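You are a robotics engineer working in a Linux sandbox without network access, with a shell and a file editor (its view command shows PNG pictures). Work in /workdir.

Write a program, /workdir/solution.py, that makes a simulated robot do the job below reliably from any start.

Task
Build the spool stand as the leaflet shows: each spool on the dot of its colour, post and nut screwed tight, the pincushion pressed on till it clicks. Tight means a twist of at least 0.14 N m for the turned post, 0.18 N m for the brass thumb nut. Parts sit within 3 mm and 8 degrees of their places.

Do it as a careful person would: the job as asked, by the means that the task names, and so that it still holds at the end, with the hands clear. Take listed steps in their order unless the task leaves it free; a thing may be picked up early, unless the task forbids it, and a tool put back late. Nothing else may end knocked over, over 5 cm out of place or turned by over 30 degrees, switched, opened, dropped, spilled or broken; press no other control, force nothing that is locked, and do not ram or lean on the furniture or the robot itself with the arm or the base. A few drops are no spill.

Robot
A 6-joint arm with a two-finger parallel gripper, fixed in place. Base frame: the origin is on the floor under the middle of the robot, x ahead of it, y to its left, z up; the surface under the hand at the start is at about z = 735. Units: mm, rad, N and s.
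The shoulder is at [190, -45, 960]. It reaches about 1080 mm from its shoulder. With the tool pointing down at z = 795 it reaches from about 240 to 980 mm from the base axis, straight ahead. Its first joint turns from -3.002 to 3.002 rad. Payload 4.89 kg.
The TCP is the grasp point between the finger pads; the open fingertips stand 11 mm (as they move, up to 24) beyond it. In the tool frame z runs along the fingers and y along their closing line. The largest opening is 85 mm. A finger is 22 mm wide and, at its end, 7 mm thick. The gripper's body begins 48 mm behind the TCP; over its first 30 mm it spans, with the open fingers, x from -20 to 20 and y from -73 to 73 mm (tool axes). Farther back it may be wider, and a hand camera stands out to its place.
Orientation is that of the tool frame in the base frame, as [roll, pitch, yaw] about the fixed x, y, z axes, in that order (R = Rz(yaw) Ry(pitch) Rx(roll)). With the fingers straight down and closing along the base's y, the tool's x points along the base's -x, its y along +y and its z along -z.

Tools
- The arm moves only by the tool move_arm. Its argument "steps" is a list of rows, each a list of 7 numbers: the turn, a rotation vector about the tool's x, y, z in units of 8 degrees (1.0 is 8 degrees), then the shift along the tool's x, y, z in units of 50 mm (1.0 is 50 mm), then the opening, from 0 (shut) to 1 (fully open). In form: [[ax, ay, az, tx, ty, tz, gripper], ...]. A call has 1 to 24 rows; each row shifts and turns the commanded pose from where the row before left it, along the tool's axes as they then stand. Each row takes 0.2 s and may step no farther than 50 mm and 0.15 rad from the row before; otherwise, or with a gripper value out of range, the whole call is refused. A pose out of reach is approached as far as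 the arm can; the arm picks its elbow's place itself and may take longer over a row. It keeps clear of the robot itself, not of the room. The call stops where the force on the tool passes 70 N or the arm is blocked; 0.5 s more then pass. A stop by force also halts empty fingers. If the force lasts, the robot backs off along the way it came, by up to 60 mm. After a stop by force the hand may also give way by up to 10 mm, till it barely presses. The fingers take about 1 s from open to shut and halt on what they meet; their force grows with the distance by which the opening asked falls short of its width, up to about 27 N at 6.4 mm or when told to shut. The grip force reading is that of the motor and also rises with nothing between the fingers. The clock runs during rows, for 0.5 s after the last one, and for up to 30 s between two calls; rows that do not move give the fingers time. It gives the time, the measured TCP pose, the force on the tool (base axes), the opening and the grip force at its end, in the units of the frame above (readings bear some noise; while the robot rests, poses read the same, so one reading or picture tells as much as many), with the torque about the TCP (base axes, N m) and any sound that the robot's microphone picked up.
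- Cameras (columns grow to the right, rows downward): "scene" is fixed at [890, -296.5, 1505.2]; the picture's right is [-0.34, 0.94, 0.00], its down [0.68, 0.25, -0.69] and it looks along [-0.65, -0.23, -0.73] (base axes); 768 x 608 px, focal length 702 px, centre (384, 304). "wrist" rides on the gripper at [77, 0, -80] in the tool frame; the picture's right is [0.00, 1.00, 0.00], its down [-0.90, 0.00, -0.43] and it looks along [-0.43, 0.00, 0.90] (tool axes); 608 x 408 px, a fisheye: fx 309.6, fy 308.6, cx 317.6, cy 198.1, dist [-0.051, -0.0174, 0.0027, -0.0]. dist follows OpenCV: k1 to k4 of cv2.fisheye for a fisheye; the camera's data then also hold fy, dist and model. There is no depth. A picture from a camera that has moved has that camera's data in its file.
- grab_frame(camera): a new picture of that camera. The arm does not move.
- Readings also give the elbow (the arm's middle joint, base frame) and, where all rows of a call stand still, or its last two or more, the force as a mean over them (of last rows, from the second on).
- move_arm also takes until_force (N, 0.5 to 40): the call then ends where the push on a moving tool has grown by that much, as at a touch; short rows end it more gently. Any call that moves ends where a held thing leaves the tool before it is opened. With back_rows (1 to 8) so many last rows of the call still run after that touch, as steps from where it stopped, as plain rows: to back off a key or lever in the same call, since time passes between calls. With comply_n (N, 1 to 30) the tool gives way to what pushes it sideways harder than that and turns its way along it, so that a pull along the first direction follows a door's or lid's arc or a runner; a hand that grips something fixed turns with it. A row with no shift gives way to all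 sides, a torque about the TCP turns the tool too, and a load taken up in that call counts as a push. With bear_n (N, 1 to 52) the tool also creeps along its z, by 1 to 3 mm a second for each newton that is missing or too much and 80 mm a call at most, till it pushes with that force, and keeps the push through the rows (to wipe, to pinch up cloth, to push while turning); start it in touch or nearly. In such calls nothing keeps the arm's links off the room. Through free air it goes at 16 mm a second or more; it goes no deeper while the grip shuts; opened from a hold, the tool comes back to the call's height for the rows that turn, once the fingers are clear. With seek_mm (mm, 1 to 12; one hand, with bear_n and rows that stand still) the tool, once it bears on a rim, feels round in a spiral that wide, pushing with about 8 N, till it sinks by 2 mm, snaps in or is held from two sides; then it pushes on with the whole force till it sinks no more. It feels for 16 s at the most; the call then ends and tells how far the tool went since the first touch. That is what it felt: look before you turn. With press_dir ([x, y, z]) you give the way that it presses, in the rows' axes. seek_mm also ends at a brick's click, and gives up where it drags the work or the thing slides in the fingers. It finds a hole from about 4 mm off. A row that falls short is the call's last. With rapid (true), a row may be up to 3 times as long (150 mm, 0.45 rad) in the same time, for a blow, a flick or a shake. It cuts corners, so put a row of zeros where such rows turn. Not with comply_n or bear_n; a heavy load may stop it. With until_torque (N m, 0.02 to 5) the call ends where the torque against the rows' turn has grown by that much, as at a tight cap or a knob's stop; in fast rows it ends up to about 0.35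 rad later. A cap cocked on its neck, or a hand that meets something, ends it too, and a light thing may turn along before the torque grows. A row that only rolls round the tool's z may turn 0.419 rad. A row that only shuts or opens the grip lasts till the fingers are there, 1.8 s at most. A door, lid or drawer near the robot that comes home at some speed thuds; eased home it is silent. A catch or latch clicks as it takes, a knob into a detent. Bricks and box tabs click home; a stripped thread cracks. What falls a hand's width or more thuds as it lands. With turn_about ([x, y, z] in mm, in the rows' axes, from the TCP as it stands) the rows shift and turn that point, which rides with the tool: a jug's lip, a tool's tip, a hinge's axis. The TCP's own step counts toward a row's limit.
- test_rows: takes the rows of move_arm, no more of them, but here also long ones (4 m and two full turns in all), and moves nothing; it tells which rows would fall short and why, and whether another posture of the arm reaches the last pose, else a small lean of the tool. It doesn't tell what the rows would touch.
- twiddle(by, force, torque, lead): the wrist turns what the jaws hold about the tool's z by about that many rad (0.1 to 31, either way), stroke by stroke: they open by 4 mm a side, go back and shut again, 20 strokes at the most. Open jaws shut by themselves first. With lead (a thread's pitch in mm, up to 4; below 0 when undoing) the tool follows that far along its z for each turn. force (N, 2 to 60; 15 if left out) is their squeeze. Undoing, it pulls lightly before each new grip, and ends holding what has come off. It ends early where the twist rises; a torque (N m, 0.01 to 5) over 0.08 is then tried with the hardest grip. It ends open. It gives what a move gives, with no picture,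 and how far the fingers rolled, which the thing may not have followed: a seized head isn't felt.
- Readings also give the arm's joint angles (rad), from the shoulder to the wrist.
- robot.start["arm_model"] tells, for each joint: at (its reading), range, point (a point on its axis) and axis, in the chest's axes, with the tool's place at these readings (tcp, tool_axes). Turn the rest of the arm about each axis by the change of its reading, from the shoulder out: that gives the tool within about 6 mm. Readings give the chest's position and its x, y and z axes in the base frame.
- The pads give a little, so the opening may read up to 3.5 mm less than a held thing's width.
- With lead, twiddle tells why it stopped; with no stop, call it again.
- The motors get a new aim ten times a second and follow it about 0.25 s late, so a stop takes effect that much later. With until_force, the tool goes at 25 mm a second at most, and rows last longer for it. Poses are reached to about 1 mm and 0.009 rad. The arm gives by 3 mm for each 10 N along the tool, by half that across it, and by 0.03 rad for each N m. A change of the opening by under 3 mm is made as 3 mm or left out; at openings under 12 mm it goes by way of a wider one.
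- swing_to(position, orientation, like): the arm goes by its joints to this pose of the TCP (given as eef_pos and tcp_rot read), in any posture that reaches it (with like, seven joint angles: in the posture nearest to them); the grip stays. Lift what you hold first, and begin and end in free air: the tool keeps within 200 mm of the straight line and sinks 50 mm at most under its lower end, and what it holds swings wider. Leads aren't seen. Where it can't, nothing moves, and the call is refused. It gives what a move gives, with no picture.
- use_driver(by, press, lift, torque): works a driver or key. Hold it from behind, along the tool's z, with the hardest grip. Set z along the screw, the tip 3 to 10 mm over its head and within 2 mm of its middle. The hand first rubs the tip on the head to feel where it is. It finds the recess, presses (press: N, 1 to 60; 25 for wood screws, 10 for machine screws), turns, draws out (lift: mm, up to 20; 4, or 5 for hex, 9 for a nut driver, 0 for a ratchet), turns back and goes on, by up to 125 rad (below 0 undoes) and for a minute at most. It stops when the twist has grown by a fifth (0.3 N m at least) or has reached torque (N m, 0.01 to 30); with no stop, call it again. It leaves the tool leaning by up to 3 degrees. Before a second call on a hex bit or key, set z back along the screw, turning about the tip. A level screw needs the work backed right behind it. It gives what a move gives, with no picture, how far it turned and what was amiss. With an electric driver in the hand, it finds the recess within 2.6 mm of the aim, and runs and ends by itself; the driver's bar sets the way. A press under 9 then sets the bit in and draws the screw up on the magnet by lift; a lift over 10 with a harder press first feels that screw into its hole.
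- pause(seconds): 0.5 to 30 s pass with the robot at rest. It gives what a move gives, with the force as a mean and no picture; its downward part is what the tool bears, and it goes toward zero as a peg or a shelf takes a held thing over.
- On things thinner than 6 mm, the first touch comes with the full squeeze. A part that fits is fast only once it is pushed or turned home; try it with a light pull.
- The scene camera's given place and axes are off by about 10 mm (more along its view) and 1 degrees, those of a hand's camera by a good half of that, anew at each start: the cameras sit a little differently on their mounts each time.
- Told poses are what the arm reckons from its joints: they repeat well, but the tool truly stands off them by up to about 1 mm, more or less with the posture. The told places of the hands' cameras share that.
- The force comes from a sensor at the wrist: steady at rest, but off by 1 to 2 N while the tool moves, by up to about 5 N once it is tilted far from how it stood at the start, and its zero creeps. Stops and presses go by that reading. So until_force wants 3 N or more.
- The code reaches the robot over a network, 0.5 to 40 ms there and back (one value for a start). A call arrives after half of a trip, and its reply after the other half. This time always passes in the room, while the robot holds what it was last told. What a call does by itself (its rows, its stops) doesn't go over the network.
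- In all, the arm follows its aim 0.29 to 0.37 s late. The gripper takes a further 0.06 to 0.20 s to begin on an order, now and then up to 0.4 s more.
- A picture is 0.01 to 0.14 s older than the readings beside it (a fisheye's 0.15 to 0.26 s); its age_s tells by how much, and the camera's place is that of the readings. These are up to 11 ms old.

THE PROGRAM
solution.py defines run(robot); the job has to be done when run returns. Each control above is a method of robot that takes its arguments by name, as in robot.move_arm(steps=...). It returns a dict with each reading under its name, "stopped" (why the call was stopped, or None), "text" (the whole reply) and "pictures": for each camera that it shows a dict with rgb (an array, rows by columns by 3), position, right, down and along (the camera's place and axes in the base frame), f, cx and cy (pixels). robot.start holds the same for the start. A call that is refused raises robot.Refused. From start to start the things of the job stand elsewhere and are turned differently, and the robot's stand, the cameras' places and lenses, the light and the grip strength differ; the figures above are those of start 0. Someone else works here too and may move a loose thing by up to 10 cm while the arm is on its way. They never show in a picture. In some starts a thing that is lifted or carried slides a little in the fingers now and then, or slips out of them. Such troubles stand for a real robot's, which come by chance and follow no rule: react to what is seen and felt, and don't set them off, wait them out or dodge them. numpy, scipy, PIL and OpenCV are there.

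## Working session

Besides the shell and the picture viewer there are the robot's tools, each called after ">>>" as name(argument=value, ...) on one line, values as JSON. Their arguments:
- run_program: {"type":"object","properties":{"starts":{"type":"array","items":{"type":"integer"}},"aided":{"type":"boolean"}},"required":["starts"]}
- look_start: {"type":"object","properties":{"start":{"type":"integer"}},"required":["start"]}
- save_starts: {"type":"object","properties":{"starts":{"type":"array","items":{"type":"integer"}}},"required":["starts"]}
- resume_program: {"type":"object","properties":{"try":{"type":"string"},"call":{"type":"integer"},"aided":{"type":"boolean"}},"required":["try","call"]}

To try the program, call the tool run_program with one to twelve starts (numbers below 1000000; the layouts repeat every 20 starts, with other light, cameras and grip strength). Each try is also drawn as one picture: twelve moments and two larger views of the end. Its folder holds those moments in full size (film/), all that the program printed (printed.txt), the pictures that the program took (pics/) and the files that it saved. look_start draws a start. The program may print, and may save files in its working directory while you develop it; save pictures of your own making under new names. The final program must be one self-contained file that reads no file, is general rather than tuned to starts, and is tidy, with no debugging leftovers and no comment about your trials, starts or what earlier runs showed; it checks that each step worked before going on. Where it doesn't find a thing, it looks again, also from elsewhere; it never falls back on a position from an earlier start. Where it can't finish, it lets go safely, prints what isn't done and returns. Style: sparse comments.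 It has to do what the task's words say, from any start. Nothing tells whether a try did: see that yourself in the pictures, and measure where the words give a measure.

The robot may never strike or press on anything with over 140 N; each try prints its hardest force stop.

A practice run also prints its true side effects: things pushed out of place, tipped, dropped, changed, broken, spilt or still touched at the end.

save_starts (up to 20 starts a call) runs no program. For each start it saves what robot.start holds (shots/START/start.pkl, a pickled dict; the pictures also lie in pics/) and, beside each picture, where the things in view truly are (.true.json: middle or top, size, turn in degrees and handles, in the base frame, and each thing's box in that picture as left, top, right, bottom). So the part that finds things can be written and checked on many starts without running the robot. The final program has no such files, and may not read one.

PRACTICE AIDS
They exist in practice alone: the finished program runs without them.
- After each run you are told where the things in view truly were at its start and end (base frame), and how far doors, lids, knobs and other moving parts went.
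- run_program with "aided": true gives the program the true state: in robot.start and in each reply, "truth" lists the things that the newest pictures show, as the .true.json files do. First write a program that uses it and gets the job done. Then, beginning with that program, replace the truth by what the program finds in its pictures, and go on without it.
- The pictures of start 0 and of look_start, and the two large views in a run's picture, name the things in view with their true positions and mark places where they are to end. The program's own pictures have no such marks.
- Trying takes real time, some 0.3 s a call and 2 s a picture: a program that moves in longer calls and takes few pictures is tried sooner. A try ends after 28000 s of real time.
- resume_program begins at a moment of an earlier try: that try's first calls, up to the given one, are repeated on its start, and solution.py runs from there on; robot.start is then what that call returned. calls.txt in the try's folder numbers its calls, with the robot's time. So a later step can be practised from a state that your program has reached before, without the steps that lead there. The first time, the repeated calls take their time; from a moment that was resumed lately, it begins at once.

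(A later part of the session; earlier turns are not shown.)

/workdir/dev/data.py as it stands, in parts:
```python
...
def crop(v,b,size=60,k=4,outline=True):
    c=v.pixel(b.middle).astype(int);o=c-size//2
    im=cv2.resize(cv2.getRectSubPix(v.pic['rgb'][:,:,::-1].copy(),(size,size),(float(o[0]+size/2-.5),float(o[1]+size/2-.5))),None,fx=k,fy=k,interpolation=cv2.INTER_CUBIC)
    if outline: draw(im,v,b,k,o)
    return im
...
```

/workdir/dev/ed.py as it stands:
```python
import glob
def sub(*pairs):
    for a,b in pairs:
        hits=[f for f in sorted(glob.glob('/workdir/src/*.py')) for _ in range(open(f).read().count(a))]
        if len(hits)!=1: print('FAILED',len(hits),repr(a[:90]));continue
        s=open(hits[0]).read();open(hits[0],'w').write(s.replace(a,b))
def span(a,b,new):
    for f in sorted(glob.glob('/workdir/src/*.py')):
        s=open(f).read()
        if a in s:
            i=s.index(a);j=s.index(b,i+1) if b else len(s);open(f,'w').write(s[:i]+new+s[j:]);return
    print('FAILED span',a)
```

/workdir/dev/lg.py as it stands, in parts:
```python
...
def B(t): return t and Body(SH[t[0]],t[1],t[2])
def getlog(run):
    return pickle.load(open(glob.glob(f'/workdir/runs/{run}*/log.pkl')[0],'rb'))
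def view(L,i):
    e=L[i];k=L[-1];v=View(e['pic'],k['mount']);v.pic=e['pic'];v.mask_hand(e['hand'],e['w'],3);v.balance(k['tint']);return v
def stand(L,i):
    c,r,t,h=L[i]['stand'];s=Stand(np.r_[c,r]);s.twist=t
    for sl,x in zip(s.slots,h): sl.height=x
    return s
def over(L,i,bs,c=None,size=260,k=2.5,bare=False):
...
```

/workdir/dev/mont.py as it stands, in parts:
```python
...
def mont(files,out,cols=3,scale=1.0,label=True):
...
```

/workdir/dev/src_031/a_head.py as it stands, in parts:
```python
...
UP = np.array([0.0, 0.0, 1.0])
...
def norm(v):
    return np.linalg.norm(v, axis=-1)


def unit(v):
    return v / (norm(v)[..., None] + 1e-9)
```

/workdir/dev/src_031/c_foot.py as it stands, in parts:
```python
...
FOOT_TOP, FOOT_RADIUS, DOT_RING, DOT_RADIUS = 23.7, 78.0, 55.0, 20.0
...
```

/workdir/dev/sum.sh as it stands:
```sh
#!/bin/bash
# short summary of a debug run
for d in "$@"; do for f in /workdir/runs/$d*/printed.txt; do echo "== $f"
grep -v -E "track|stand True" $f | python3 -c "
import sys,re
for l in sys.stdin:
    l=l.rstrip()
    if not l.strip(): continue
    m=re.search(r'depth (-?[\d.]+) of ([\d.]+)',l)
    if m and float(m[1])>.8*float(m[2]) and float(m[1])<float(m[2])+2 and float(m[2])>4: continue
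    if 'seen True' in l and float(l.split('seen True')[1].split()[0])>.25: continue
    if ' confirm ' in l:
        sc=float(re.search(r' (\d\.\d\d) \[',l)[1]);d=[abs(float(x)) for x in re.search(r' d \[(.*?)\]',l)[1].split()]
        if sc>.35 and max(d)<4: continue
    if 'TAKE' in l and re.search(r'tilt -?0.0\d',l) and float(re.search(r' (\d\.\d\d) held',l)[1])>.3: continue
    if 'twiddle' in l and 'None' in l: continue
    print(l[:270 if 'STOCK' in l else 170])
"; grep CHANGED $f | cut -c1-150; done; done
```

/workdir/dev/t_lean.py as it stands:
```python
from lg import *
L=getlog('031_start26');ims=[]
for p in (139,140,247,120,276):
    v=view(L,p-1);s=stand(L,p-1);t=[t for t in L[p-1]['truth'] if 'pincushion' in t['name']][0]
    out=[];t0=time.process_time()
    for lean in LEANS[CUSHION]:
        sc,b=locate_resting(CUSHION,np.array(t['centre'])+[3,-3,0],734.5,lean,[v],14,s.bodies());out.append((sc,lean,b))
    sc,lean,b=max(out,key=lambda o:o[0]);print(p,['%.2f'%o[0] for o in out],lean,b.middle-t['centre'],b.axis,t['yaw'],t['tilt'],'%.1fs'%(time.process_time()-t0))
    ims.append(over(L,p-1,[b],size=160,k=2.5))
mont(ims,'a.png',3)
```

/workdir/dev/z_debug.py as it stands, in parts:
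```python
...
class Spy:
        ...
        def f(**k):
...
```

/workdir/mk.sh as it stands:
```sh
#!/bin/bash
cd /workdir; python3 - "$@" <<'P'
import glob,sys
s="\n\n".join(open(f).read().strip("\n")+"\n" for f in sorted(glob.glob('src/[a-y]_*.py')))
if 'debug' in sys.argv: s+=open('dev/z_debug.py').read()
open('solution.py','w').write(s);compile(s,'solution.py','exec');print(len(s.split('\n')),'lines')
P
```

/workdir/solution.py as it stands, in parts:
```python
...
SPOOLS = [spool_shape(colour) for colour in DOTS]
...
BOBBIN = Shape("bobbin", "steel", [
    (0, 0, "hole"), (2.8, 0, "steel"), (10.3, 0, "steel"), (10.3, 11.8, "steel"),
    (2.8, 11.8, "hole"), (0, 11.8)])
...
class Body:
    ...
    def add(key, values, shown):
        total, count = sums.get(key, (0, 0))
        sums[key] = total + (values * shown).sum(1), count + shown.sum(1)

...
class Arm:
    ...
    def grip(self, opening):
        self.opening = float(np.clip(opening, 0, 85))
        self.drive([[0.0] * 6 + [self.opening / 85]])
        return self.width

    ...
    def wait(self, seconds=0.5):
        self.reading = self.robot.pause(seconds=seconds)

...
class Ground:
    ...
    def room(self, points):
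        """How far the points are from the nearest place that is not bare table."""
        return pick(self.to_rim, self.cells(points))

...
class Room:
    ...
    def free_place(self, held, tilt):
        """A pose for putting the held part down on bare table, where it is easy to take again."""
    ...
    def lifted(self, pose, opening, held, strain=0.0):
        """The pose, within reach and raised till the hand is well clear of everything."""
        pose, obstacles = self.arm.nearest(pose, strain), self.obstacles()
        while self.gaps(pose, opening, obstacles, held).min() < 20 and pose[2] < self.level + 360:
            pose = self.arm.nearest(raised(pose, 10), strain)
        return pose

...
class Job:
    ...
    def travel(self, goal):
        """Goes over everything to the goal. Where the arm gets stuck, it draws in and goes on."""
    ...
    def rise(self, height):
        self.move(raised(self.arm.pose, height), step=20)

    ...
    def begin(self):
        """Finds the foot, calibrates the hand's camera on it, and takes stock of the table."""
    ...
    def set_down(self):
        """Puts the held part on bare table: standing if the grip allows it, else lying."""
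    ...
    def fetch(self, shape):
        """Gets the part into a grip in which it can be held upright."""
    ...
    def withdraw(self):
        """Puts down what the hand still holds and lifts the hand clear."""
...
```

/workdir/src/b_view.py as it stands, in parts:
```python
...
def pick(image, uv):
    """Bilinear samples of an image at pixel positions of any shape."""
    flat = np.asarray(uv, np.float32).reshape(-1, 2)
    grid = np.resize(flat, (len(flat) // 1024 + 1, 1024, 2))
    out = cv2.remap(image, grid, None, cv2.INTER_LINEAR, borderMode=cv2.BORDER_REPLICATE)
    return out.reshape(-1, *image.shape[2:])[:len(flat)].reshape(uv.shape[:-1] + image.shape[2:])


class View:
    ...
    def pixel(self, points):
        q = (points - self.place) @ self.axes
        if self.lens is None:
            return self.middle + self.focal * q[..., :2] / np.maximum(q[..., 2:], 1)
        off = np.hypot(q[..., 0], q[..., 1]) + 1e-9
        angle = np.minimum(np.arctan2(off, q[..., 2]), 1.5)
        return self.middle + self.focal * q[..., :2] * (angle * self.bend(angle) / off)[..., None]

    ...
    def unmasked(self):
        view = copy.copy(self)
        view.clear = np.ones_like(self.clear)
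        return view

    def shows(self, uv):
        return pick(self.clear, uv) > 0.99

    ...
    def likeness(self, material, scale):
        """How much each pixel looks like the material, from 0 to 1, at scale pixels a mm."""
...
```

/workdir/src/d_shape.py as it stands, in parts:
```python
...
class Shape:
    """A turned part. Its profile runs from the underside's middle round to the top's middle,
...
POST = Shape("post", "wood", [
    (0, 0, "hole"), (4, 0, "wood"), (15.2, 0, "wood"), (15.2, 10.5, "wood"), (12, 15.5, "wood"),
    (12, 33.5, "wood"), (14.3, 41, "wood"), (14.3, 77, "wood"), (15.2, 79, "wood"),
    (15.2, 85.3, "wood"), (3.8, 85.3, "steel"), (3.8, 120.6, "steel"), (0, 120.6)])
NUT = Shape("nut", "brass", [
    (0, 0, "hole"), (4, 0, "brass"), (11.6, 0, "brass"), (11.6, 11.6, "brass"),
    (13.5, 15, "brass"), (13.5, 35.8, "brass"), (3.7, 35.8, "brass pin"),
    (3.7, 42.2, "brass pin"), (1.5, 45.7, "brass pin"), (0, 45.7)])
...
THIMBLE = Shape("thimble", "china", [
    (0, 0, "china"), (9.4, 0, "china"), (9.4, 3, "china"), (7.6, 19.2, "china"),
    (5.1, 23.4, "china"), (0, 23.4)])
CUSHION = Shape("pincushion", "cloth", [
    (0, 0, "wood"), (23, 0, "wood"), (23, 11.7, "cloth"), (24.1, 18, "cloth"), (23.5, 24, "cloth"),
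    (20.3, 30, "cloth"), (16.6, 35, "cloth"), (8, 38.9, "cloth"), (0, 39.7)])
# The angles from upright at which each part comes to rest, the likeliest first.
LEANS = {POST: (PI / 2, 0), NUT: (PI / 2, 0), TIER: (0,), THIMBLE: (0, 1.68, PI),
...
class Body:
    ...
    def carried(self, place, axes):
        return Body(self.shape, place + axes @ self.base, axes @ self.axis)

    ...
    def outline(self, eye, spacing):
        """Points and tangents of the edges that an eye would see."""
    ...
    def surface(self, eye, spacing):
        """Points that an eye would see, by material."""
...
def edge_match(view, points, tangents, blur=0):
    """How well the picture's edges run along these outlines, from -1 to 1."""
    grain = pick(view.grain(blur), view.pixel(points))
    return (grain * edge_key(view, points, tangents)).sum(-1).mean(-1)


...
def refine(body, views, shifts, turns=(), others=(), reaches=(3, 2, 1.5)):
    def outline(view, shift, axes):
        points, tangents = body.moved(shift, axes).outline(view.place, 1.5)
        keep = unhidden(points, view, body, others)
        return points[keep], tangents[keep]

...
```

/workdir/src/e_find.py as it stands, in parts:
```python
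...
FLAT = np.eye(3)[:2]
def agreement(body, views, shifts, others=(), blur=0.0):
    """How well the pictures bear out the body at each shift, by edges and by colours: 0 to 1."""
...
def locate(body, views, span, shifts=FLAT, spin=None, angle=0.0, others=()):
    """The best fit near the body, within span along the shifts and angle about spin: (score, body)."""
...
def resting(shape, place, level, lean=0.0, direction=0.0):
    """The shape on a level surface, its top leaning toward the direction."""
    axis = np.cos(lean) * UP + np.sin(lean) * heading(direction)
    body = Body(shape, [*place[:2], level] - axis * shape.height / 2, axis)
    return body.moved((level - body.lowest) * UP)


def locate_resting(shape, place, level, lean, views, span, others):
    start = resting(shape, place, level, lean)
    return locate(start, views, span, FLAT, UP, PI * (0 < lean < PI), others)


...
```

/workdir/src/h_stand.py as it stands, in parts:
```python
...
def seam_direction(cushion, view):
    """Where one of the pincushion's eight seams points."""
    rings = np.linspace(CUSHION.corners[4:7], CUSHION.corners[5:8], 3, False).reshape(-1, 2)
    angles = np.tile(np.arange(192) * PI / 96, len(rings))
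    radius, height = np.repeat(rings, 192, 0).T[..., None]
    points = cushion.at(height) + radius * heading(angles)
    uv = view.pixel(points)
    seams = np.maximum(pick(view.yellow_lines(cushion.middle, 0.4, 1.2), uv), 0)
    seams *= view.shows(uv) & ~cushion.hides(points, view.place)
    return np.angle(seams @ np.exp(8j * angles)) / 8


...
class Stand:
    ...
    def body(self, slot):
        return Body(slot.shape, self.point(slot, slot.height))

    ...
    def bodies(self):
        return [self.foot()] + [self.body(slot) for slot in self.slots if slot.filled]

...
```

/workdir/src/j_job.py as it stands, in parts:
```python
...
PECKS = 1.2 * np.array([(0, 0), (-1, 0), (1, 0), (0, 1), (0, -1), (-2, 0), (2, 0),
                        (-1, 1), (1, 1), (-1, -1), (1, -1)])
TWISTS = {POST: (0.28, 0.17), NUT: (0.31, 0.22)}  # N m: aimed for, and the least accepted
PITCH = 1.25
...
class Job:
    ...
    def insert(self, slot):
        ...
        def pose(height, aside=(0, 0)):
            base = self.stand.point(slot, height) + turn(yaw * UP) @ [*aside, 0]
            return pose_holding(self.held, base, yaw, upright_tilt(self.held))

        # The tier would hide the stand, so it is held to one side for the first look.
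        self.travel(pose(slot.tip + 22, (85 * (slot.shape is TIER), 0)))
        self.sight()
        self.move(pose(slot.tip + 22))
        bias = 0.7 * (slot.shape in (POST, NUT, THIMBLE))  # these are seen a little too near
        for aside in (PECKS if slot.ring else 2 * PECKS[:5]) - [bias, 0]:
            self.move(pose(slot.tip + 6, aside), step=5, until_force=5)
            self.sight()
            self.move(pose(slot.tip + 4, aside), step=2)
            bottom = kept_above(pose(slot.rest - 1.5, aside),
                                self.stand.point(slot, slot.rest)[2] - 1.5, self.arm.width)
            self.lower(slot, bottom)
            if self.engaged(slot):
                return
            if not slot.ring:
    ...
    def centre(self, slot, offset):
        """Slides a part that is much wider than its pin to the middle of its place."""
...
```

View /workdir/dev/a.png

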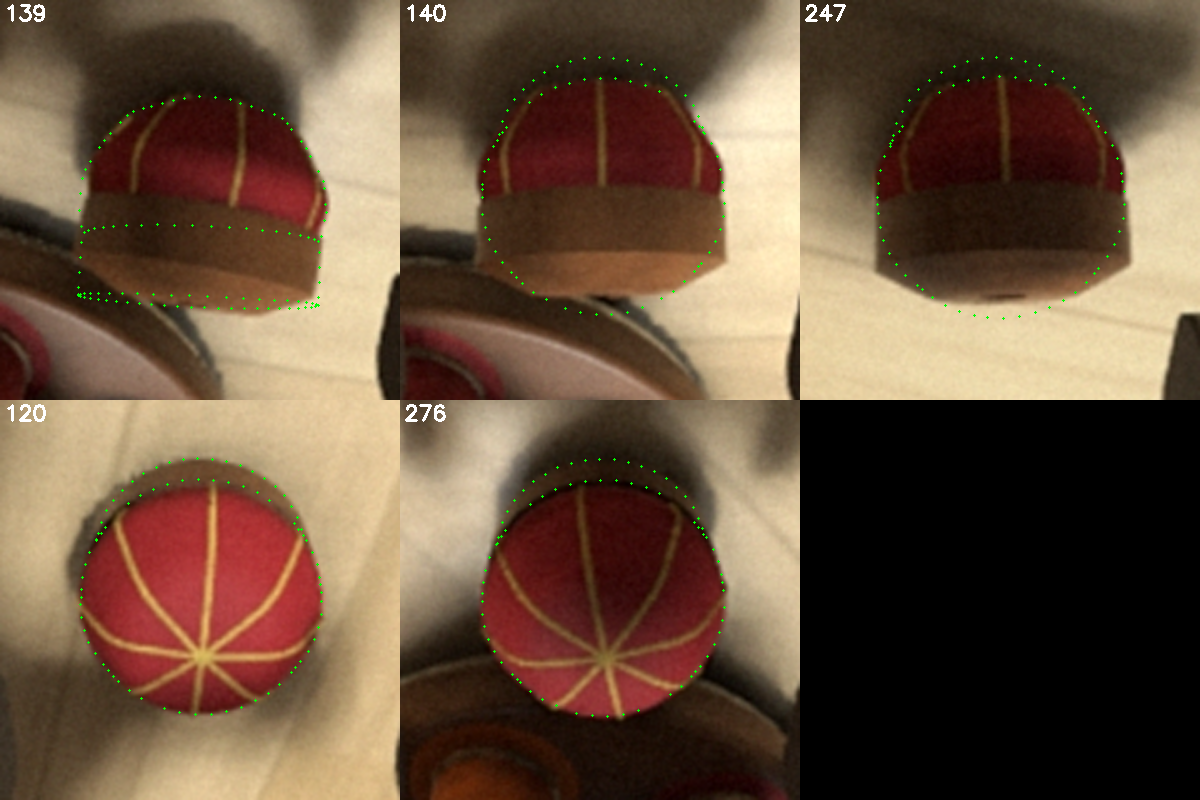

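```bash
cd /workdir/dev; cat > t_lean2.py <<'P'
from lg import *
L=getlog('031_start26');ims=[]
for p in (139,140,247):
    v=view(L,p-1);s=stand(L,p-1);t=[t for t in L[p-1]['truth'] if 'pincushion' in t['name']][0]
    out=[]
    for lean in np.arange(2.0,2.9,.1):
        sc,b=locate_resting(CUSHION,np.array(t['centre']),734.5,lean,[v],10,s.bodies());out.append((sc,lean,b))
    sc,lean,b=max(out,key=lambda o:o[0]);print(p,['%.2f'%o[0] for o in out],lean,b.middle-t['centre'],b.axis,t)
    ims.append(over(L,p-1,[b],size=160,k=2.5))
    for m,P in b.surface(v.place,4).items(): print('  ',m,len(P),pick(v.likeness(m,1),v.pixel(P)).mean(),np.percentile(pick(v.tint,v.pixel(P)),[20,50,80],axis=0).T.ravel())
    print('  edge',edge_match(v,*b.outline(v.place,2)))
mont(ims,'a.png',3)
P
python3 t_lean2.py
```

```text
139 ['0.26', '0.33', '0.30', '0.29', '0.30', '0.32', '0.28', '0.29', '0.33'] 2.1 [-2.5   1.21  0.15] [-0.31  0.81 -0.5 ] {'name': 'pincushion top', 'centre': [441.0, -377.0, 757.0], 'size': [48.0, 48.0, 39.0], 'yaw': -145.0, 'tilt': 132, 'foot_top_z': [718.0, 795.0]}
   wood 38 0.8509895 [ 0.24  0.28  0.29 -0.25 -0.21 -0.17]
   cloth 79 0.60424703 [ 0.32  0.89  1.06 -0.24  0.    0.18]
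  edge 0.380056958368338
140 ['0.27', '0.35', '0.31', '0.27', '0.22', '0.27', '0.33', '0.32', '0.37'] 2.8000000000000007 [-0.05 -1.69 -1.87] [ 0.05 -0.33 -0.94] {'name': 'pincushion top', 'centre': [441.0, -377.0, 757.0], 'size': [48.0, 48.0, 39.0], 'yaw': -145.0, 'tilt': 132, 'foot_top_z': [718.0, 795.0]}
   wood 103 0.61821544 [ 0.28  0.31  0.97 -0.24 -0.19  0.12]/workdir/dev/t_lean2.py:10: RuntimeWarning: Mean of empty slice.
  for m,P in b.surface(v.place,4).items(): print('  ',m,len(P),pick(v.likeness(m,1),v.pixel(P)).mean(),np.percentile(pick(v.tint,v.pixel(P)),[20,50,80],axis=0).T.ravel())
numpy/_core/_methods.py:144: RuntimeWarning: invalid value encountered in divide
  ret = ret.dtype.type(ret / rcount)
Traceback (most recent call last):
  File "/workdir/dev/t_lean2.py", line 10, in <module>
    for m,P in b.surface(v.place,4).items(): print('  ',m,len(P),pick(v.likeness(m,1),v.pixel(P)).mean(),np.percentile(pick(v.tint,v.pixel(P)),[20,50,80],axis=0).T.ravel())
                                                                                                         ~~~~~~~~~~~~~^^^^^^^^^^^^^^^^^^^^^^^^^^^^^^^^^^^^^^^^^^^
IndexError: index -1 is out of bounds for axis 0 with size 0
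```

View /workdir/dev/a.png

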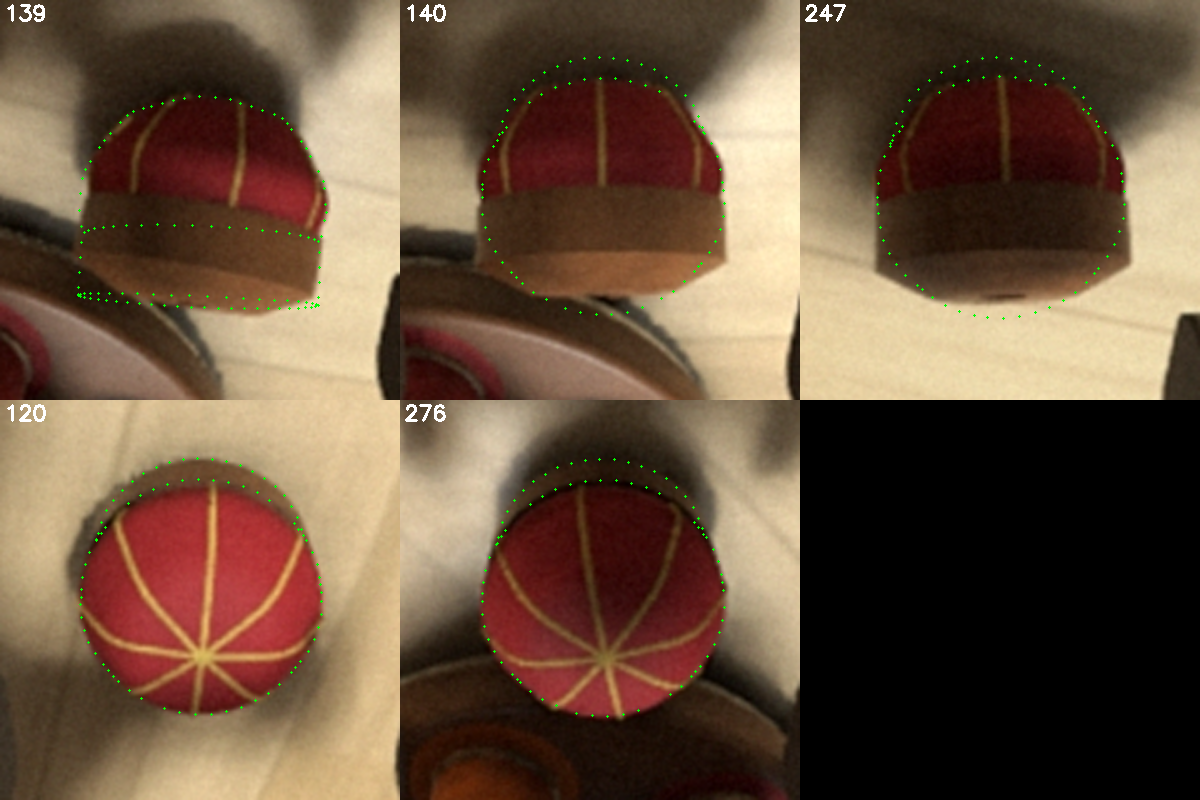

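```bash
cd /workdir/dev; cat > t_lean2.py <<'P'
from lg import *
L=getlog('031_start26');ims=[]
for p in (139,140,247):
  v=view(L,p-1);s=stand(L,p-1);t=[t for t in L[p-1]['truth'] if 'pincushion' in t['name']][0]
  ax=L[p-1]['hand'][1];d=np.arctan2(ax[1,0],ax[0,0]) if p!=139 else 1.57
  for lean in (2.3,2.45):
    b=resting(CUSHION,np.array(t['centre'])+[-.5,-1.5,0],734.5,lean,d)
    b2=refine(b,[v],np.eye(3),np.eye(3));print(p,lean,b2.middle-b.middle,np.arccos(b2.axis[2]),agreement(b,[v],np.zeros((1,3))),agreement(b2,[v],np.zeros((1,3))),edge_match(v,*b2.outline(v.place,2)))
    ims.append(over(L,p-1,[b],size=140,k=2.5))
mont(ims[::2]+ims[1::2],'a.png',3)
P
python3 t_lean2.py
```

```text
139 2.3 [-0.35  1.78  2.22] 2.2829943230350387 [0.17] [0.2] 0.22971428691032977
139 2.45 [-0.22  1.38  0.91] 2.448862831838633 [0.21] [0.24] 0.23889943138703396
140 2.3 [0.3  0.76 0.89] 2.279008756865321 [0.19] [0.19] 0.21457592185230429
140 2.45 [0.2  1.41 0.96] 2.516039424097939 [0.16] [0.35] 0.38291233782316164
247 2.3 [ 0.31  0.5  -0.5 ] 2.2563926743060874 [0.16] [0.2] 0.32136632355167744
247 2.45 [0.31 0.63 0.3 ] 2.497902030876693 [0.14] [0.25] 0.37701577324017904
```

View /workdir/dev/a.png

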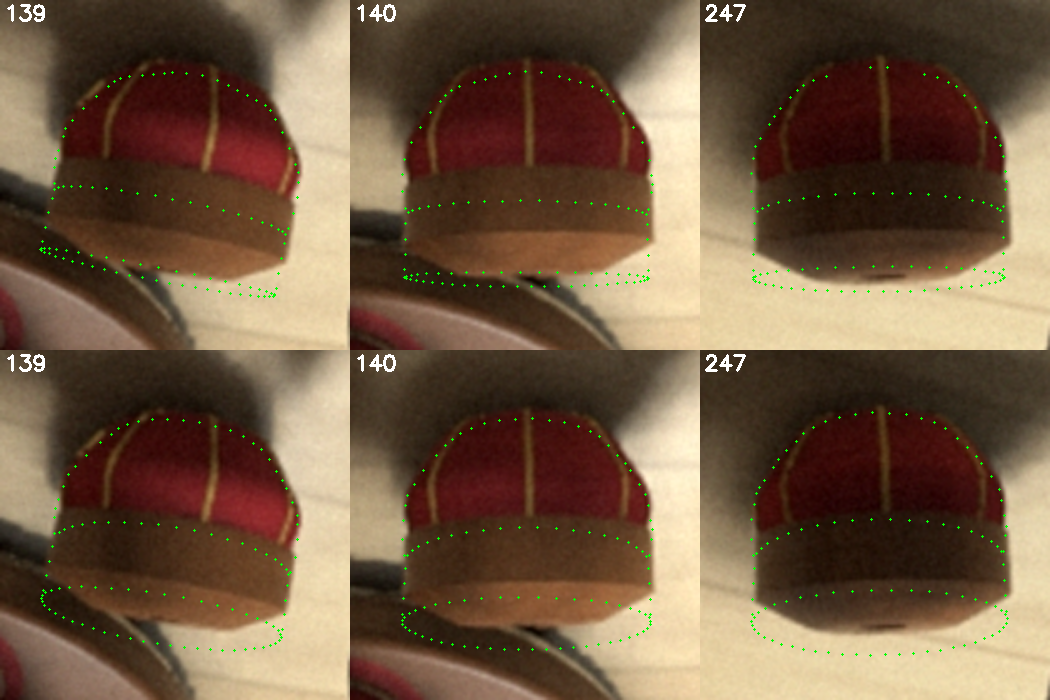

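```bash
cd /workdir/dev; cat > t_cprof.py <<'P'
from lg import *
D=[]
for r,ps in {'031_start26':[139,140,247,120,276,280,134,136,137,138]}.items():
    L=getlog(r)
    for p in ps:
        t=[t for t in L[p-1]['truth'] if 'pincushion' in t['name']]
        if t and norm(view(L,p-1).place-t[0]['centre'])<300: D.append((view(L,p-1),t[0],stand(L,p-1).centre[2]-FOOT_TOP,p))
for r in '031_start22 031_start25 031_start33 031_start39 028_start3 028_start7 028_start13'.split():
    L=getlog(r)
    for i,e in enumerate(L):
        if e['held'] and e['held'][0]=='pincushion':
            for k in (i-2,i-1):
                t=[t for t in L[k]['truth'] if 'pincushion' in t['name']][0];v=view(L,k);D.append((v.unmasked() if k==i-1 else v,t,stand(L,k).centre[2]-FOOT_TOP,k+1))
            break
def mk(x):
    return Shape("pincushion","cloth",[(0,0,"wood"),(x[0],0,"wood"),(x[1],x[2],"wood"),(x[1],x[3],"cloth"),(x[4],21,"cloth"),(x[5],26,"cloth"),(x[6],31,"cloth"),(x[7],35.5,"cloth"),(8,x[8],"cloth"),(0,x[8]+.8)])
x=np.array([12,23.7,5.5,17,23.8,22.5,19.8,15,38.6])
def fits(x,prev=None):
    sh=mk(x);out=[]
    for n,(v,t,lev,p) in enumerate(D):
        lean=np.radians(t['tilt'])
        if prev is None: b=locate_resting(sh,t['centre'],lev,lean,[v],6,[])[1]
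        else: b=refine(resting(sh,prev[n][1].middle,lev,lean,np.arctan2(*prev[n][1].axis[1::-1])),[v],FLAT,[UP]*bool(lean),reaches=(2,1.5))
        P,T=b.outline(v.place,1.5);k=v.shows(v.pixel(P));out.append((edge_match(v,P[k],T[k]),b))
    return out
F=fits(x);best=np.mean([f[0] for f in F]);print(best,len(D))
for step in (1,.6,.35,.2):
  for rep in range(2):
    for i in range(len(x)):
        for s in (1,-1):
            y=x.copy();y[i]+=s*step*(2 if i==0 else 1);G=fits(y,F);m=np.mean([f[0] for f in G])
            if m>best: x,F,best=y,G,m;break
  print(step,best,x)
for (v,t,lev,p),(m,b) in zip(D,F): print(p,t['tilt'],'%.2f'%m,'%.2f'%agreement(b,[v],np.zeros((1,3)))[0],b.middle-t['centre'],'away %.1f'%((b.middle-t['centre'])@unit((b.middle-v.place)*[1,1,0])))
ims=[]
for (v,t,lev,p),(m,b) in list(zip(D,F))[:12]:
    v.pic=v.pic;ims.append(crop(v,b,int(64*310/norm(v.place-b.middle)),5));ims[-1]=cv2.resize(ims[-1],(320,320))
mont(ims,'a.png',4)
P
python3 t_cprof.py
```

```text
0.6567172191860242 20
1 0.6998130085902089 [12.  23.7  5.5 17.  23.8 23.5 20.8 17.  38.6]
0.6 0.74524995658208 [12.  24.3  4.9 15.8 24.4 22.9 20.2 17.  39.8]
0.35 0.7458518322177258 [12.7  24.3   4.9  15.8  24.05 22.9  20.2  17.   39.8 ]
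0.2 0.7476205225658007 [13.1  24.1   4.9  15.8  24.05 22.9  20.2  17.2  40.  ]
139 132 0.56 0.50 [-1.14  0.23 -0.7 ] away -0.6
140 132 0.60 0.54 [-0.68  0.44 -0.7 ] away -0.5
247 132 0.59 0.36 [-0.3  -0.08 -0.14] away -0.0
120 0 0.76 0.65 [-0.85 -1.31 -0.29] away 1.2
276 0 0.77 0.65 [-0.28 -1.6   0.03] away 0.9
280 0 0.81 0.68 [-0.33 -1.87  0.03] away 1.4
122 0 0.84 0.71 [-1.11  0.06 -0.16] away 1.1
123 0 0.74 0.64 [-1.3   0.43 -1.16] away 1.2
114 0 0.80 0.68 [ 0.65  1.   -0.91] away -0.9
115 0 0.73 0.59 [ 0.43  0.1  -1.91] away -0.4
119 0 0.83 0.69 [-0.25  0.55 -0.19] away 0.1
120 0 0.76 0.63 [-0.6   0.26 -1.19] away 0.5
175 0 0.80 0.68 [-0.74 -1.49  0.53] away 1.1
176 0 0.69 0.55 [-1.47 -1.9  -0.47] away 1.9
112 0 0.82 0.70 [-1.26  0.46  0.64] away 1.3
113 0 0.73 0.63 [-1.4   0.96 -0.36] away 1.6
129 0 0.81 0.68 [-0.92  0.66  0.25] away 0.7
130 1 0.77 0.65 [-1.95 -0.17 -0.53] away 1.9
114 0 0.81 0.60 [-0.28 -1.62 -0.19] away 0.7
115 0 0.73 0.62 [-0.74 -1.52 -1.19] away 1.1
```

View /workdir/dev/a.png

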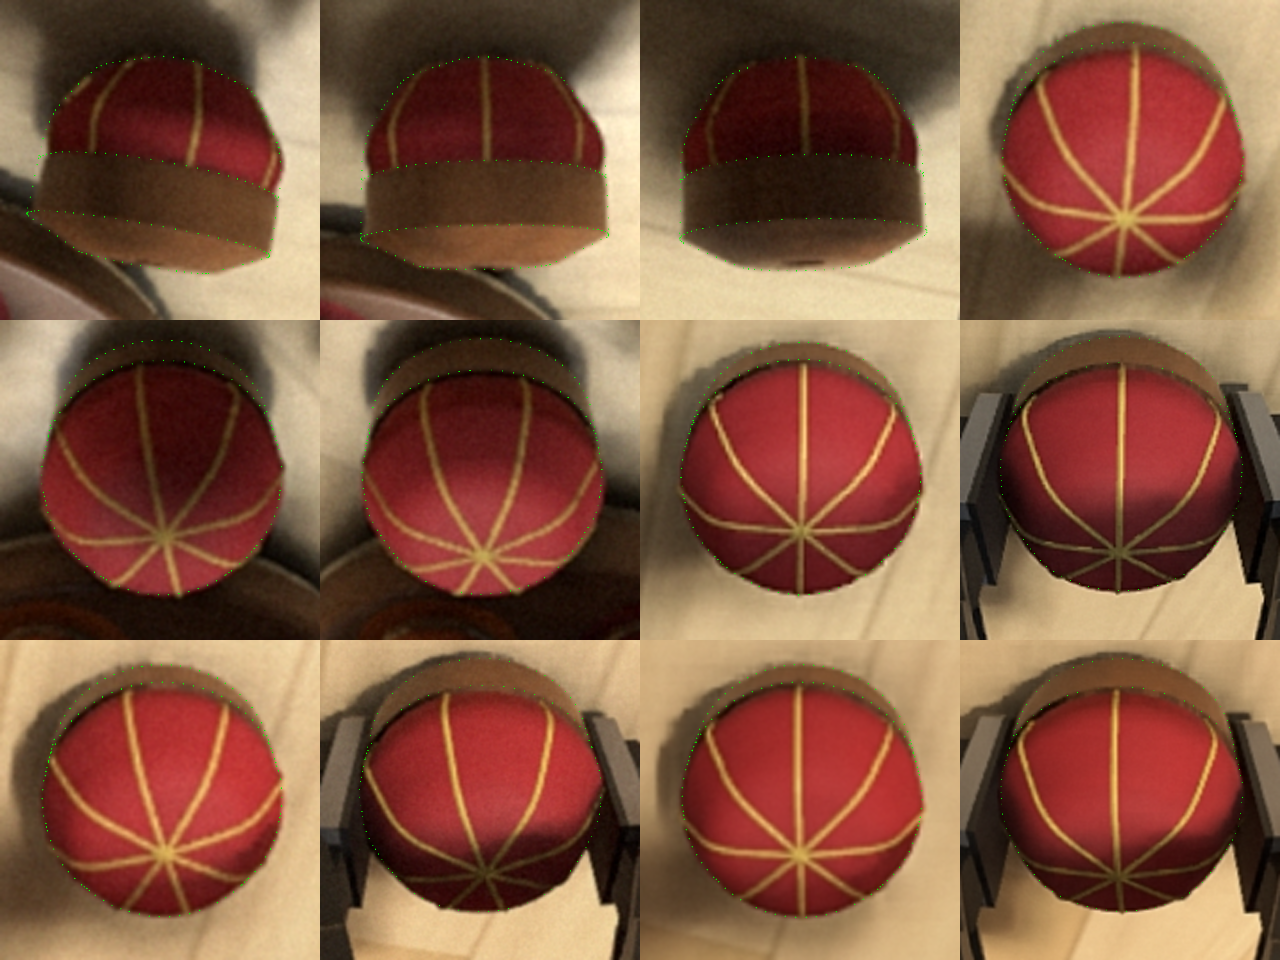

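```bash
cd /workdir/dev; cat > e2.py <<'P'
from ed import *
span('CUSHION = Shape(','# The angles from upright','''CUSHION = Shape("pincushion", "cloth", [
    (0, 0, "wood"), (13, 0, "wood"), (24.1, 5, "wood"), (24.1, 16, "cloth"), (24, 21, "cloth"),
    (22.9, 26, "cloth"), (20.2, 31, "cloth"), (17.1, 35.5, "cloth"), (8, 39.7, "cloth"), (0, 40.3)])
''')
sub(('CUSHION.corners[4:7], CUSHION.corners[5:8]','CUSHION.corners[5:8], CUSHION.corners[6:9]'),
('''        bias = 0.7 * (slot.shape in (POST, NUT, THIMBLE))  # these are seen a little too near
        for aside in (PECKS if slot.ring else 2 * PECKS[:5]) - [bias, 0]:
''','''        for aside in (PECKS if slot.ring else 2 * PECKS[:5]) + [PARALLAX.get(slot.shape, 0), 0]:
'''),
('TWISTS = {','''# How much farther from the camera a held part looks than it is.
PARALLAX = {POST: -0.6, NUT: -0.7, THIMBLE: -0.7, CUSHION: 0.6}
TWISTS = {'''))
P
python3 e2.py; python3 t_lean.py; python3 - <<'P'
from lg import *
for r in '031_start22 031_start25 031_start33 031_start39 031_start26'.split():
    L=getlog(r)
    for i,e in enumerate(L):
        if e['held'] and e['held'][0]=='pincushion':
            v=view(L,i);t=[t for t in e['truth'] if 'pincushion' in t['name']][0]
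            b=locate(B(e['held']).carried(*v.hand),[v.unmasked()],3)[1]
            print(r,'seam %.1f'%(np.degrees(seam_direction(b,v))%45),t['yaw']%45);break
# slid cushion
L=getlog('031_start26');v=view(L,122);body=B(L[121]['held']).carried(*v.hand);s=stand(L,122);o=s.bodies()
for sp in(2,18):
    sc,f=locate(body,[v.unmasked()],sp,v.hand[1].T[2:],others=o);print(sc,f.base-body.base)
P
cd ..; ./mk.sh debug
```

```text
139 ['0.28', '0.49', '0.32', '0.22'] 2.3 [-1.39  0.68  0.48] [-0.02  0.75 -0.67] -145.0 132 0.9s
140 ['0.32', '0.50', '0.37', '0.27'] 2.3 [-0.23  0.91  0.48] [-0.02  0.75 -0.67] -145.0 132 0.9s
247 ['0.28', '0.35', '0.25', '0.26'] 2.3 [0.02 0.13 0.48] [-0.22  0.71 -0.67] -129.0 132 0.9s
120 ['0.64', '0.18', '0.23', '0.17'] 0 [-0.35 -1.02  0.65] [0. 0. 1.] 11.0 0 0.9s
276 ['0.65', '0.17', '0.15', '0.15'] 0 [-0.54 -1.33  0.65] [0. 0. 1.] -168.0 0 0.9s
031_start22 seam 13.6 14.0
031_start25 seam 32.4 32.0
031_start33 seam 17.2 17.0
031_start39 seam 27.9 29.0
031_start26 seam 10.5 10.0
0.07748232730621156 [ 0.    0.   -0.01]
0.5001845870536251 [-0.   -0.04 11.07]
1882 lines
```

>>> run_program(starts=[39,26], aided=true)

```text
start 39: the program ran to its end; ended at 1179 s after 679 calls; force stops 0; side effects: none; picture: runs/032_start39/film.png
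truly, at the start (base frame, mm): red wooden spool middle [529.0, -543.0, 755.0], turned 144.0 degrees; orange wooden spool middle [496.0, -486.0, 755.0], turned -35.0 degrees; yellow wooden spool middle [587.0, -540.0, 755.0], turned 56.0 degrees; green wooden spool middle [325.0, -368.0, 755.0], turned -170.0 degrees; blue wooden spool middle [537.0, -661.0, 755.0], turned -77.0 degrees; purple wooden spool middle [403.0, -727.0, 755.0], turned -166.0 degrees; upper tier middle [183.0, -488.0, 747.0], turned -3.0 degrees; wound steel bobbin middle [385.0, -396.0, 741.0], turned -163.0 degrees; wound steel bobbin middle [246.0, -578.0, 741.0], turned 12.0 degrees; wound steel bobbin middle [521.0, -394.0, 741.0], turned -75.0 degrees; wound steel bobbin middle [614.0, -442.0, 741.0], turned -147.0 degrees; china thimble middle [562.0, -395.0, 747.0], turned -149.0 degrees; turned post middle [256.0, -703.0, 750.0], turned 71.0 degrees; brass thumb nut middle [26.0, -720.0, 749.0], turned -7.0 degrees; pincushion top middle [63.0, -407.0, 754.0], turned 118.0 degrees; stand foot middle [350.0, -535.0, 763.0], turned 180.0 degrees
truly, at the end (base frame, mm): red wooden spool middle [350.0, -480.0, 779.0], turned 40.0 degrees; orange wooden spool middle [302.0, -508.0, 779.0], turned 40.0 degrees; yellow wooden spool middle [300.0, -562.0, 779.0], turned 117.0 degrees; green wooden spool middle [347.0, -590.0, 779.0], turned -95.0 degrees; blue wooden spool middle [397.0, -564.0, 779.0], turned -51.0 degrees; purple wooden spool middle [396.0, -510.0, 779.0], turned -90.0 degrees; upper tier middle [349.0, -536.0, 857.0], turned 35.0 degrees; wound steel bobbin middle [349.0, -495.0, 858.0], turned -162.0 degrees; wound steel bobbin middle [325.0, -569.0, 858.0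], turned 87.0 degrees; wound steel bobbin middle [310.0, -523.0, 858.0], turned -47.0 degrees; wound steel bobbin middle [372.0, -570.0, 858.0], turned -73.0 degrees; china thimble middle [389.0, -523.0, 864.0], turned -102.0 degrees; turned post middle [349.0, -536.0, 820.0], turned 16.0 degrees; brass thumb nut middle [349.0, -536.0, 891.0], turned 102.0 degrees; pincushion top middle [349.0, -536.0, 924.0], turned -135.0 degrees; stand foot middle [349.0, -536.0, 763.0], turned 179.0 degrees
] red 88.8 tw 1.1
[1155s p125]   track near 0.51 free 0.56 [-0.2 -0.  -0. ] 1deg slid 0.52 -0.1   err[-1.1 -0.9  0.8] tilt0
[1155s p125]   stand True 0.75 [ 348.7 -537.6  758.7] d [ 0.  -0.2 -0.1] red 88.8 tw 1.1
[1161s p126]   track near 0.51 free 0.55 [-0.3 -0.   0.1] 1deg slid 0.51 -0.1   err[-0.4 -0.6  1.4] tilt1
[1161s p126]  depth 1.7 of 9.0 F [-0.9, 3.1, 0.1] off [-0.1 -0.1  7.3]
[1161s p126]    stop: stopped in row 2: it sank and bears again, or is held from two sides; the commanded pose is now the measured one [346.7, -532.5, 931.7]
[1165s p127]   track near 0.52 free 0.55 [-0.3 -0.   0.2] 1deg slid 0.52 -0.1   err[-0.8 -0.8  1.3] tilt0
[1165s p127]  depth 7.9 of 9.0 F [0.4, 0.2, 0.7] off [-0.8 -0.1  1.1]
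[1171s p127]     ['heard: snap'] [-0.2, 5.0, 19.8]
[1173s p127] PRESS 19.1 True
[1176s p128]   stand True 0.67 [ 348.7 -537.5  759.1] d [-0.   0.1  0.4] red 88.8 tw 1.1
[1176s p128]  seen True 0.73 [-0.1  0.4  0. ]  err[-0.3 -1.5  0.5] tilt0
The spool stand is built.
cpu 61

start 26: the program ran to its end; ended at 1200 s after 709 calls; force stops 0; side effects: none; picture: runs/032_start26/film.png
truly, at the start (base frame, mm): red wooden spool middle [424.0, -371.0, 755.0], turned -162.0 degrees; orange wooden spool middle [558.0, -381.0, 755.0], turned -170.0 degrees; yellow wooden spool middle [532.0, -464.0, 755.0], turned 9.0 degrees; green wooden spool middle [618.0, -410.0, 755.0], turned 115.0 degrees; blue wooden spool middle [541.0, -592.0, 755.0], turned -74.0 degrees; purple wooden spool middle [431.0, -641.0, 755.0], turned -2.0 degrees; upper tier middle [237.0, -528.0, 747.0], turned 86.0 degrees; wound steel bobbin middle [636.0, -550.0, 741.0], turned -2.0 degrees; wound steel bobbin middle [351.0, -341.0, 741.0], turned 175.0 degrees; wound steel bobbin middle [642.0, -661.0, 741.0], turned -129.0 degrees; wound steel bobbin middle [624.0, -505.0, 741.0], turned 162.0 degrees; china thimble middle [240.0, -301.0, 747.0], turned 169.0 degrees; turned post middle [207.0, -399.0, 750.0], turned -121.0 degrees; brass thumb nut middle [126.0, -563.0, 749.0], turned -142.0 degrees; pincushion top middle [209.0, -637.0, 754.0], turned 11.0 degrees; grooved post middle [35.0, -620.0, 806.0], turned -90.0 degrees
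truly, at the end (base frame, mm): red wooden spool middle [401.0, -429.0, 779.0], turned -162.0 degrees; orange wooden spool middle [353.0, -457.0, 779.0], turned 129.0 degrees; green wooden spool middle [400.0, -540.0, 779.0], turned -168.0 degrees; blue wooden spool middle [447.0, -513.0, 779.0], turned -51.0 degrees; purple wooden spool middle [448.0, -458.0, 779.0], turned 72.0 degrees; upper tier middle [400.0, -485.0, 857.0], turned 107.0 degrees; wound steel bobbin middle [375.0, -519.0, 858.0], turned 72.0 degrees; wound steel bobbin middle [401.0, -444.0, 858.0], turned 174.0 degrees; wound steel bobbin middle [425.0, -519.0, 858.0], turned -69.0 degrees; wound steel bobbin middle [361.0, -472.0, 858.0], turned -123.0 degrees; china thimble middle [439.0, -473.0, 864.0], turned -141.0 degrees; turned post middle [400.0, -485.0, 820.0], turned 16.0 degrees; brass thumb nut middle [400.0, -485.0, 891.0], turned 102.0 degrees; pincushion top middle [400.0, -485.0, 924.0], turned 90.0 degrees; stand foot middle [400.0, -485.0, 763.0], turned 180.0 degrees; spool stand leaflet middle [396.0, -810.0, 868.0], turned -174.0 degrees
7] red 89.9 tw 0.2
[1176s p124]   track near 0.54 free 0.57 [-0.3  0.   0.3] 1deg slid 0.54 0.0   err[ 0.2 -1.7 -0.2] tilt0
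[1176s p124]   stand True 0.66 [ 400.3 -486.7  757.7] d [-0.  -0.3 -0.2] red 89.9 tw 0.2
[1182s p125]   track near 0.57 free 0.59 [-0.3 -0.   0.3] 0deg slid 0.57 -0.0   err[ 0.4 -1.2  0.1] tilt0
[1182s p125]  depth 2.1 of 9.0 F [-0.4, 1.2, 0.6] off [ 0.4 -0.1  6.9]
[1182s p125]    stop: stopped in row 2: it sank and bears again, or is held from two sides; the commanded pose is now the measured one [400.2, -485.6, 929.2]
[1186s p126]   track near 0.54 free 0.55 [-0.2  0.   0.3] 0deg slid 0.54 0.0   err[ 0.1 -0.7 -0.1] tilt0
[1186s p126]  depth 8.2 of 9.0 F [-0.4, 0.2, 0.0] off [-0.1 -0.2  0.8]
[1192s p126]     ['heard: snap'] [-2.5, 5.8, 20.6]
[1194s p126] PRESS 20.6 True
[1197s p127]   stand True 0.61 [ 400.2 -486.6  757.8] d [-0.1  0.1  0.1] red 89.9 tw 0.2
[1197s p127]  seen True 0.72 [-0.4 -0.1  0. ]  err[ 0.2 -1.6 -0.8] tilt0
The spool stand is built.
cpu 60
```

```bash
cd /workdir; dev/sum.sh 032 | cut -c1-180 | head -90
```

```text
== /workdir/runs/032_start26/printed.txt
[58s p13] STOCK pos_(207,-400) upp(237,-530) pin(209,-638) nut_(126,-564) red(423,-372) ora(557,-382) yel(532,-465) gre(618,-411) blu(540,-593) pur(430,-642) thi(239,-302) bob(351,
[99s p15] TAKE post w 29.6 0.36 held [-55.6  -0.7  16.1] tilt 1.57 pose [-0.5  0.  -0. ]
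[111s p15] SET DOWN [ 179.6 -386.2  749.6] [ 0.7  0.7 -0. ]
[127s p17] TAKE post w 30.0 0.40 held [38.3 -0.4 56.6] tilt -0.78 pose [ 0.8  0.8 -0. ]
[226s p22] twiddle 6.301 the twist at the wrist rose to the torque asked for [400.3, -485.7, 847.5]
0.02 0.16 0.18 0.18 0.17 0.12 0.18 0.25 0.27 0.24 0.25 0.26 0.38 [337s p23] TIGHT 0.36
orange spool: the orange spool is not where it was
[399s p34] STOCK upp(237,-530) pin(209,-638) nut_(126,-564) yel(532,-465) gre(618,-411) blu(540,-593) pur(430,-642) thi(239,-302) bob(351,-343) bob(624,-506) bob(635,-551) bob(642,
[642s p72] TWIST 20.2 [20.0]
[657s p74] TWIST 4.1 [4.0]
[671s p76] TWIST -0.1 [0.0]
[685s p78] TAKE nut w 28.0 0.54 held [15.7 -0.6 34.4] tilt -0.78 pose [ 0.6  0.8 -0. ]
[703s p81]  depth 3.9 of 3.8 F [-0.6, -0.5, 0.4] off [-1.  -0.4 -0.1]
[713s p84] TWIST 0.6 [0.0]
[856s p85] twiddle 3.473 the twist at the wrist rose to the torque asked for [399.6, -485.1, 905.7]
0.00 0.13 0.15 0.14 0.15 0.16 0.17 0.16 0.20 0.20 0.26 0.19 0.23 0.32 [959s p86] TIGHT 0.32
[967s p89] TWIST -0.3 [-1.0]
[1182s p125]  depth 2.1 of 9.0 F [-0.4, 1.2, 0.6] off [ 0.4 -0.1  6.9]
[1182s p125]    stop: stopped in row 2: it sank and bears again, or is held from two sides; the commanded pose is now the measured one [400.2, -485.6, 929.2]
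[1192s p126]     ['heard: snap'] [-2.5, 5.8, 20.6]
[1194s p126] PRESS 20.6 True
The spool stand is built.
cpu 60
[146s p20]   track near 0.33 free 0.33 [-3.7  0.   4.7] 10deg slid 0.33 1.0 CHANGED  err[ 0.2 -1.4 -1.7] tilt0
[417s p37]   track near 0.20 free 0.57 [-2.4  0.  -2.3] 0deg slid 0.49 -4.0 CHANGED  err[-1.3 -1.1 -0.5] tilt0
[503s p49]   track near 0.09 free 0.67 [-3.1  0.  14.8] 3deg slid 0.64 12.2 CHANGED  err[-0.5 -2.3  0.3] tilt1
[556s p57]   track near 0.54 free 0.57 [ 0.3 -0.   0.9] 4deg slid 0.54 1.5 CHANGED  err[-1.5 -1.7 -2.7] tilt2
== /workdir/runs/032_start39/printed.txt
[62s p13] STOCK pos_(255,-704) upp(183,-489) pin(63,-408) nut_(25,-721) red(529,-545) ora(496,-488) yel(587,-541) gre(325,-370) blu(537,-663) pur(402,-729) thi(562,-398) bob(385,-3
[102s p15] TAKE post w 30.0 0.39 held [38.3 -0.3 57.2] tilt -0.79 pose [-0.3  0.8 -0. ]
[202s p20] twiddle 6.301 the twist at the wrist rose to the torque asked for [348.9, -534.9, 847.6]
0.02 0.19 0.21 0.23 0.24 0.27 0.25 0.25 0.25 0.48 [302s p21] TIGHT 0.46
red spool: the red spool is not where it was
[326s p26] STOCK upp(183,-489) pin(63,-408) nut_(25,-721) ora(496,-488) yel(587,-541) gre(325,-370) blu(537,-663) pur(402,-729) thi(562,-398) bob(385,-398) bob(520,-397) bob(246,-5
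[609s p70] TWIST 2.5 [1.0]
[623s p72] TWIST 2.9 [1.0]
[636s p74] TWIST 1.3 [0.0]
[650s p76] TAKE nut w 28.0 0.60 held [21.7 -0.9  6.6] tilt -1.97 pose [-3.3 -0.4 -0. ]
[661s p76] SET DOWN [ 129.3 -597.3  748.9] [-0.3  1.   0. ]
[673s p78] TAKE nut w 27.2 0.52 held [14.7 -0.8 34.4] tilt -0.78 pose [-4.4  0.8 -0. ]
[692s p81]  depth 0.3 of 3.8 F [0.7, 1.6, -1.8] off [-0.9 -0.3  3.5]
[692s p81]    stop: stopped in row 2: it sank and bears again, or is held from two sides; the commanded pose is now the measured one [345.0, -521.6, 910.5]
[699s p82]  depth 3.8 of 3.8 F [4.5, -0.6, -2.1] off [-1.7 -0.1  0. ]
[709s p85] TWIST 1.1 [0.0]
[853s p86] twiddle 3.473 the twist at the wrist rose to the torque asked for [348.6, -535.1, 907.6]
0.02 0.15 0.18 0.17 0.19 0.20 0.20 0.19 0.22 0.31 0.39 [944s p87] TIGHT 0.37
[952s p90] TWIST 0.2 [-1.0]
[1144s p122] TAKE pincushion w 46.4 0.55 held [ 3.9 -1.  25.9] tilt -0.30 pose [-2.9 -0.3  0. ]
[1161s p126]  depth 1.7 of 9.0 F [-0.9, 3.1, 0.1] off [-0.1 -0.1  7.3]
[1161s p126]    stop: stopped in row 2: it sank and bears again, or is held from two sides; the commanded pose is now the measured one [346.7, -532.5, 931.7]
[1171s p127]     ['heard: snap'] [-0.2, 5.0, 19.8]
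[1173s p127] PRESS 19.1 True
The spool stand is built.
cpu 61
[583s p65]   track near 0.58 free 0.59 [-0.4  0.   3.4] 0deg slid 0.58 3.0 CHANGED  err[-0.2 -1.7 -0. ] tilt0
```

```bash
cd /workdir; cat > dev/z_stage.py <<'P'

def _run(robot):
    j=Job(robot);j.begin()
    for shape in (SPOOLS[0],BOBBIN,THIMBLE,CUSHION,SPOOLS[3],CUSHION,THIMBLE):
        print('=====',shape.name)
        try:
            j.fetch(shape)
            pose,body=j.room.free_place(j.held,1.0)
            pose=j.room.lifted(pose+[0,0,0,0,.5,0],j.spread,j.held)
            j.travel(pose);j.arm.opening=j.arm.width+25;j.held=None;j.arm.grip(j.arm.opening);j.missed_at=j.arm.place;j.arm.wait(2);j.rise(40)
            keep=[b for b in j.room.loose if b.shape is shape]
            for b in keep: j.room.sure.discard(b)
        except Trouble as t: print('stage',t);continue
        for attempt in range(6):
            try: j.fetch(shape);j.set_down();break
            except (Trouble,Lost) as t: print(shape.name,t)
        for b in keep:
            if b in j.room.loose: j.room.sure.add(b)
    j.withdraw()
P
./mk.sh debug; cat dev/z_stage.py >> solution.py
```

```text
1882 lines
```

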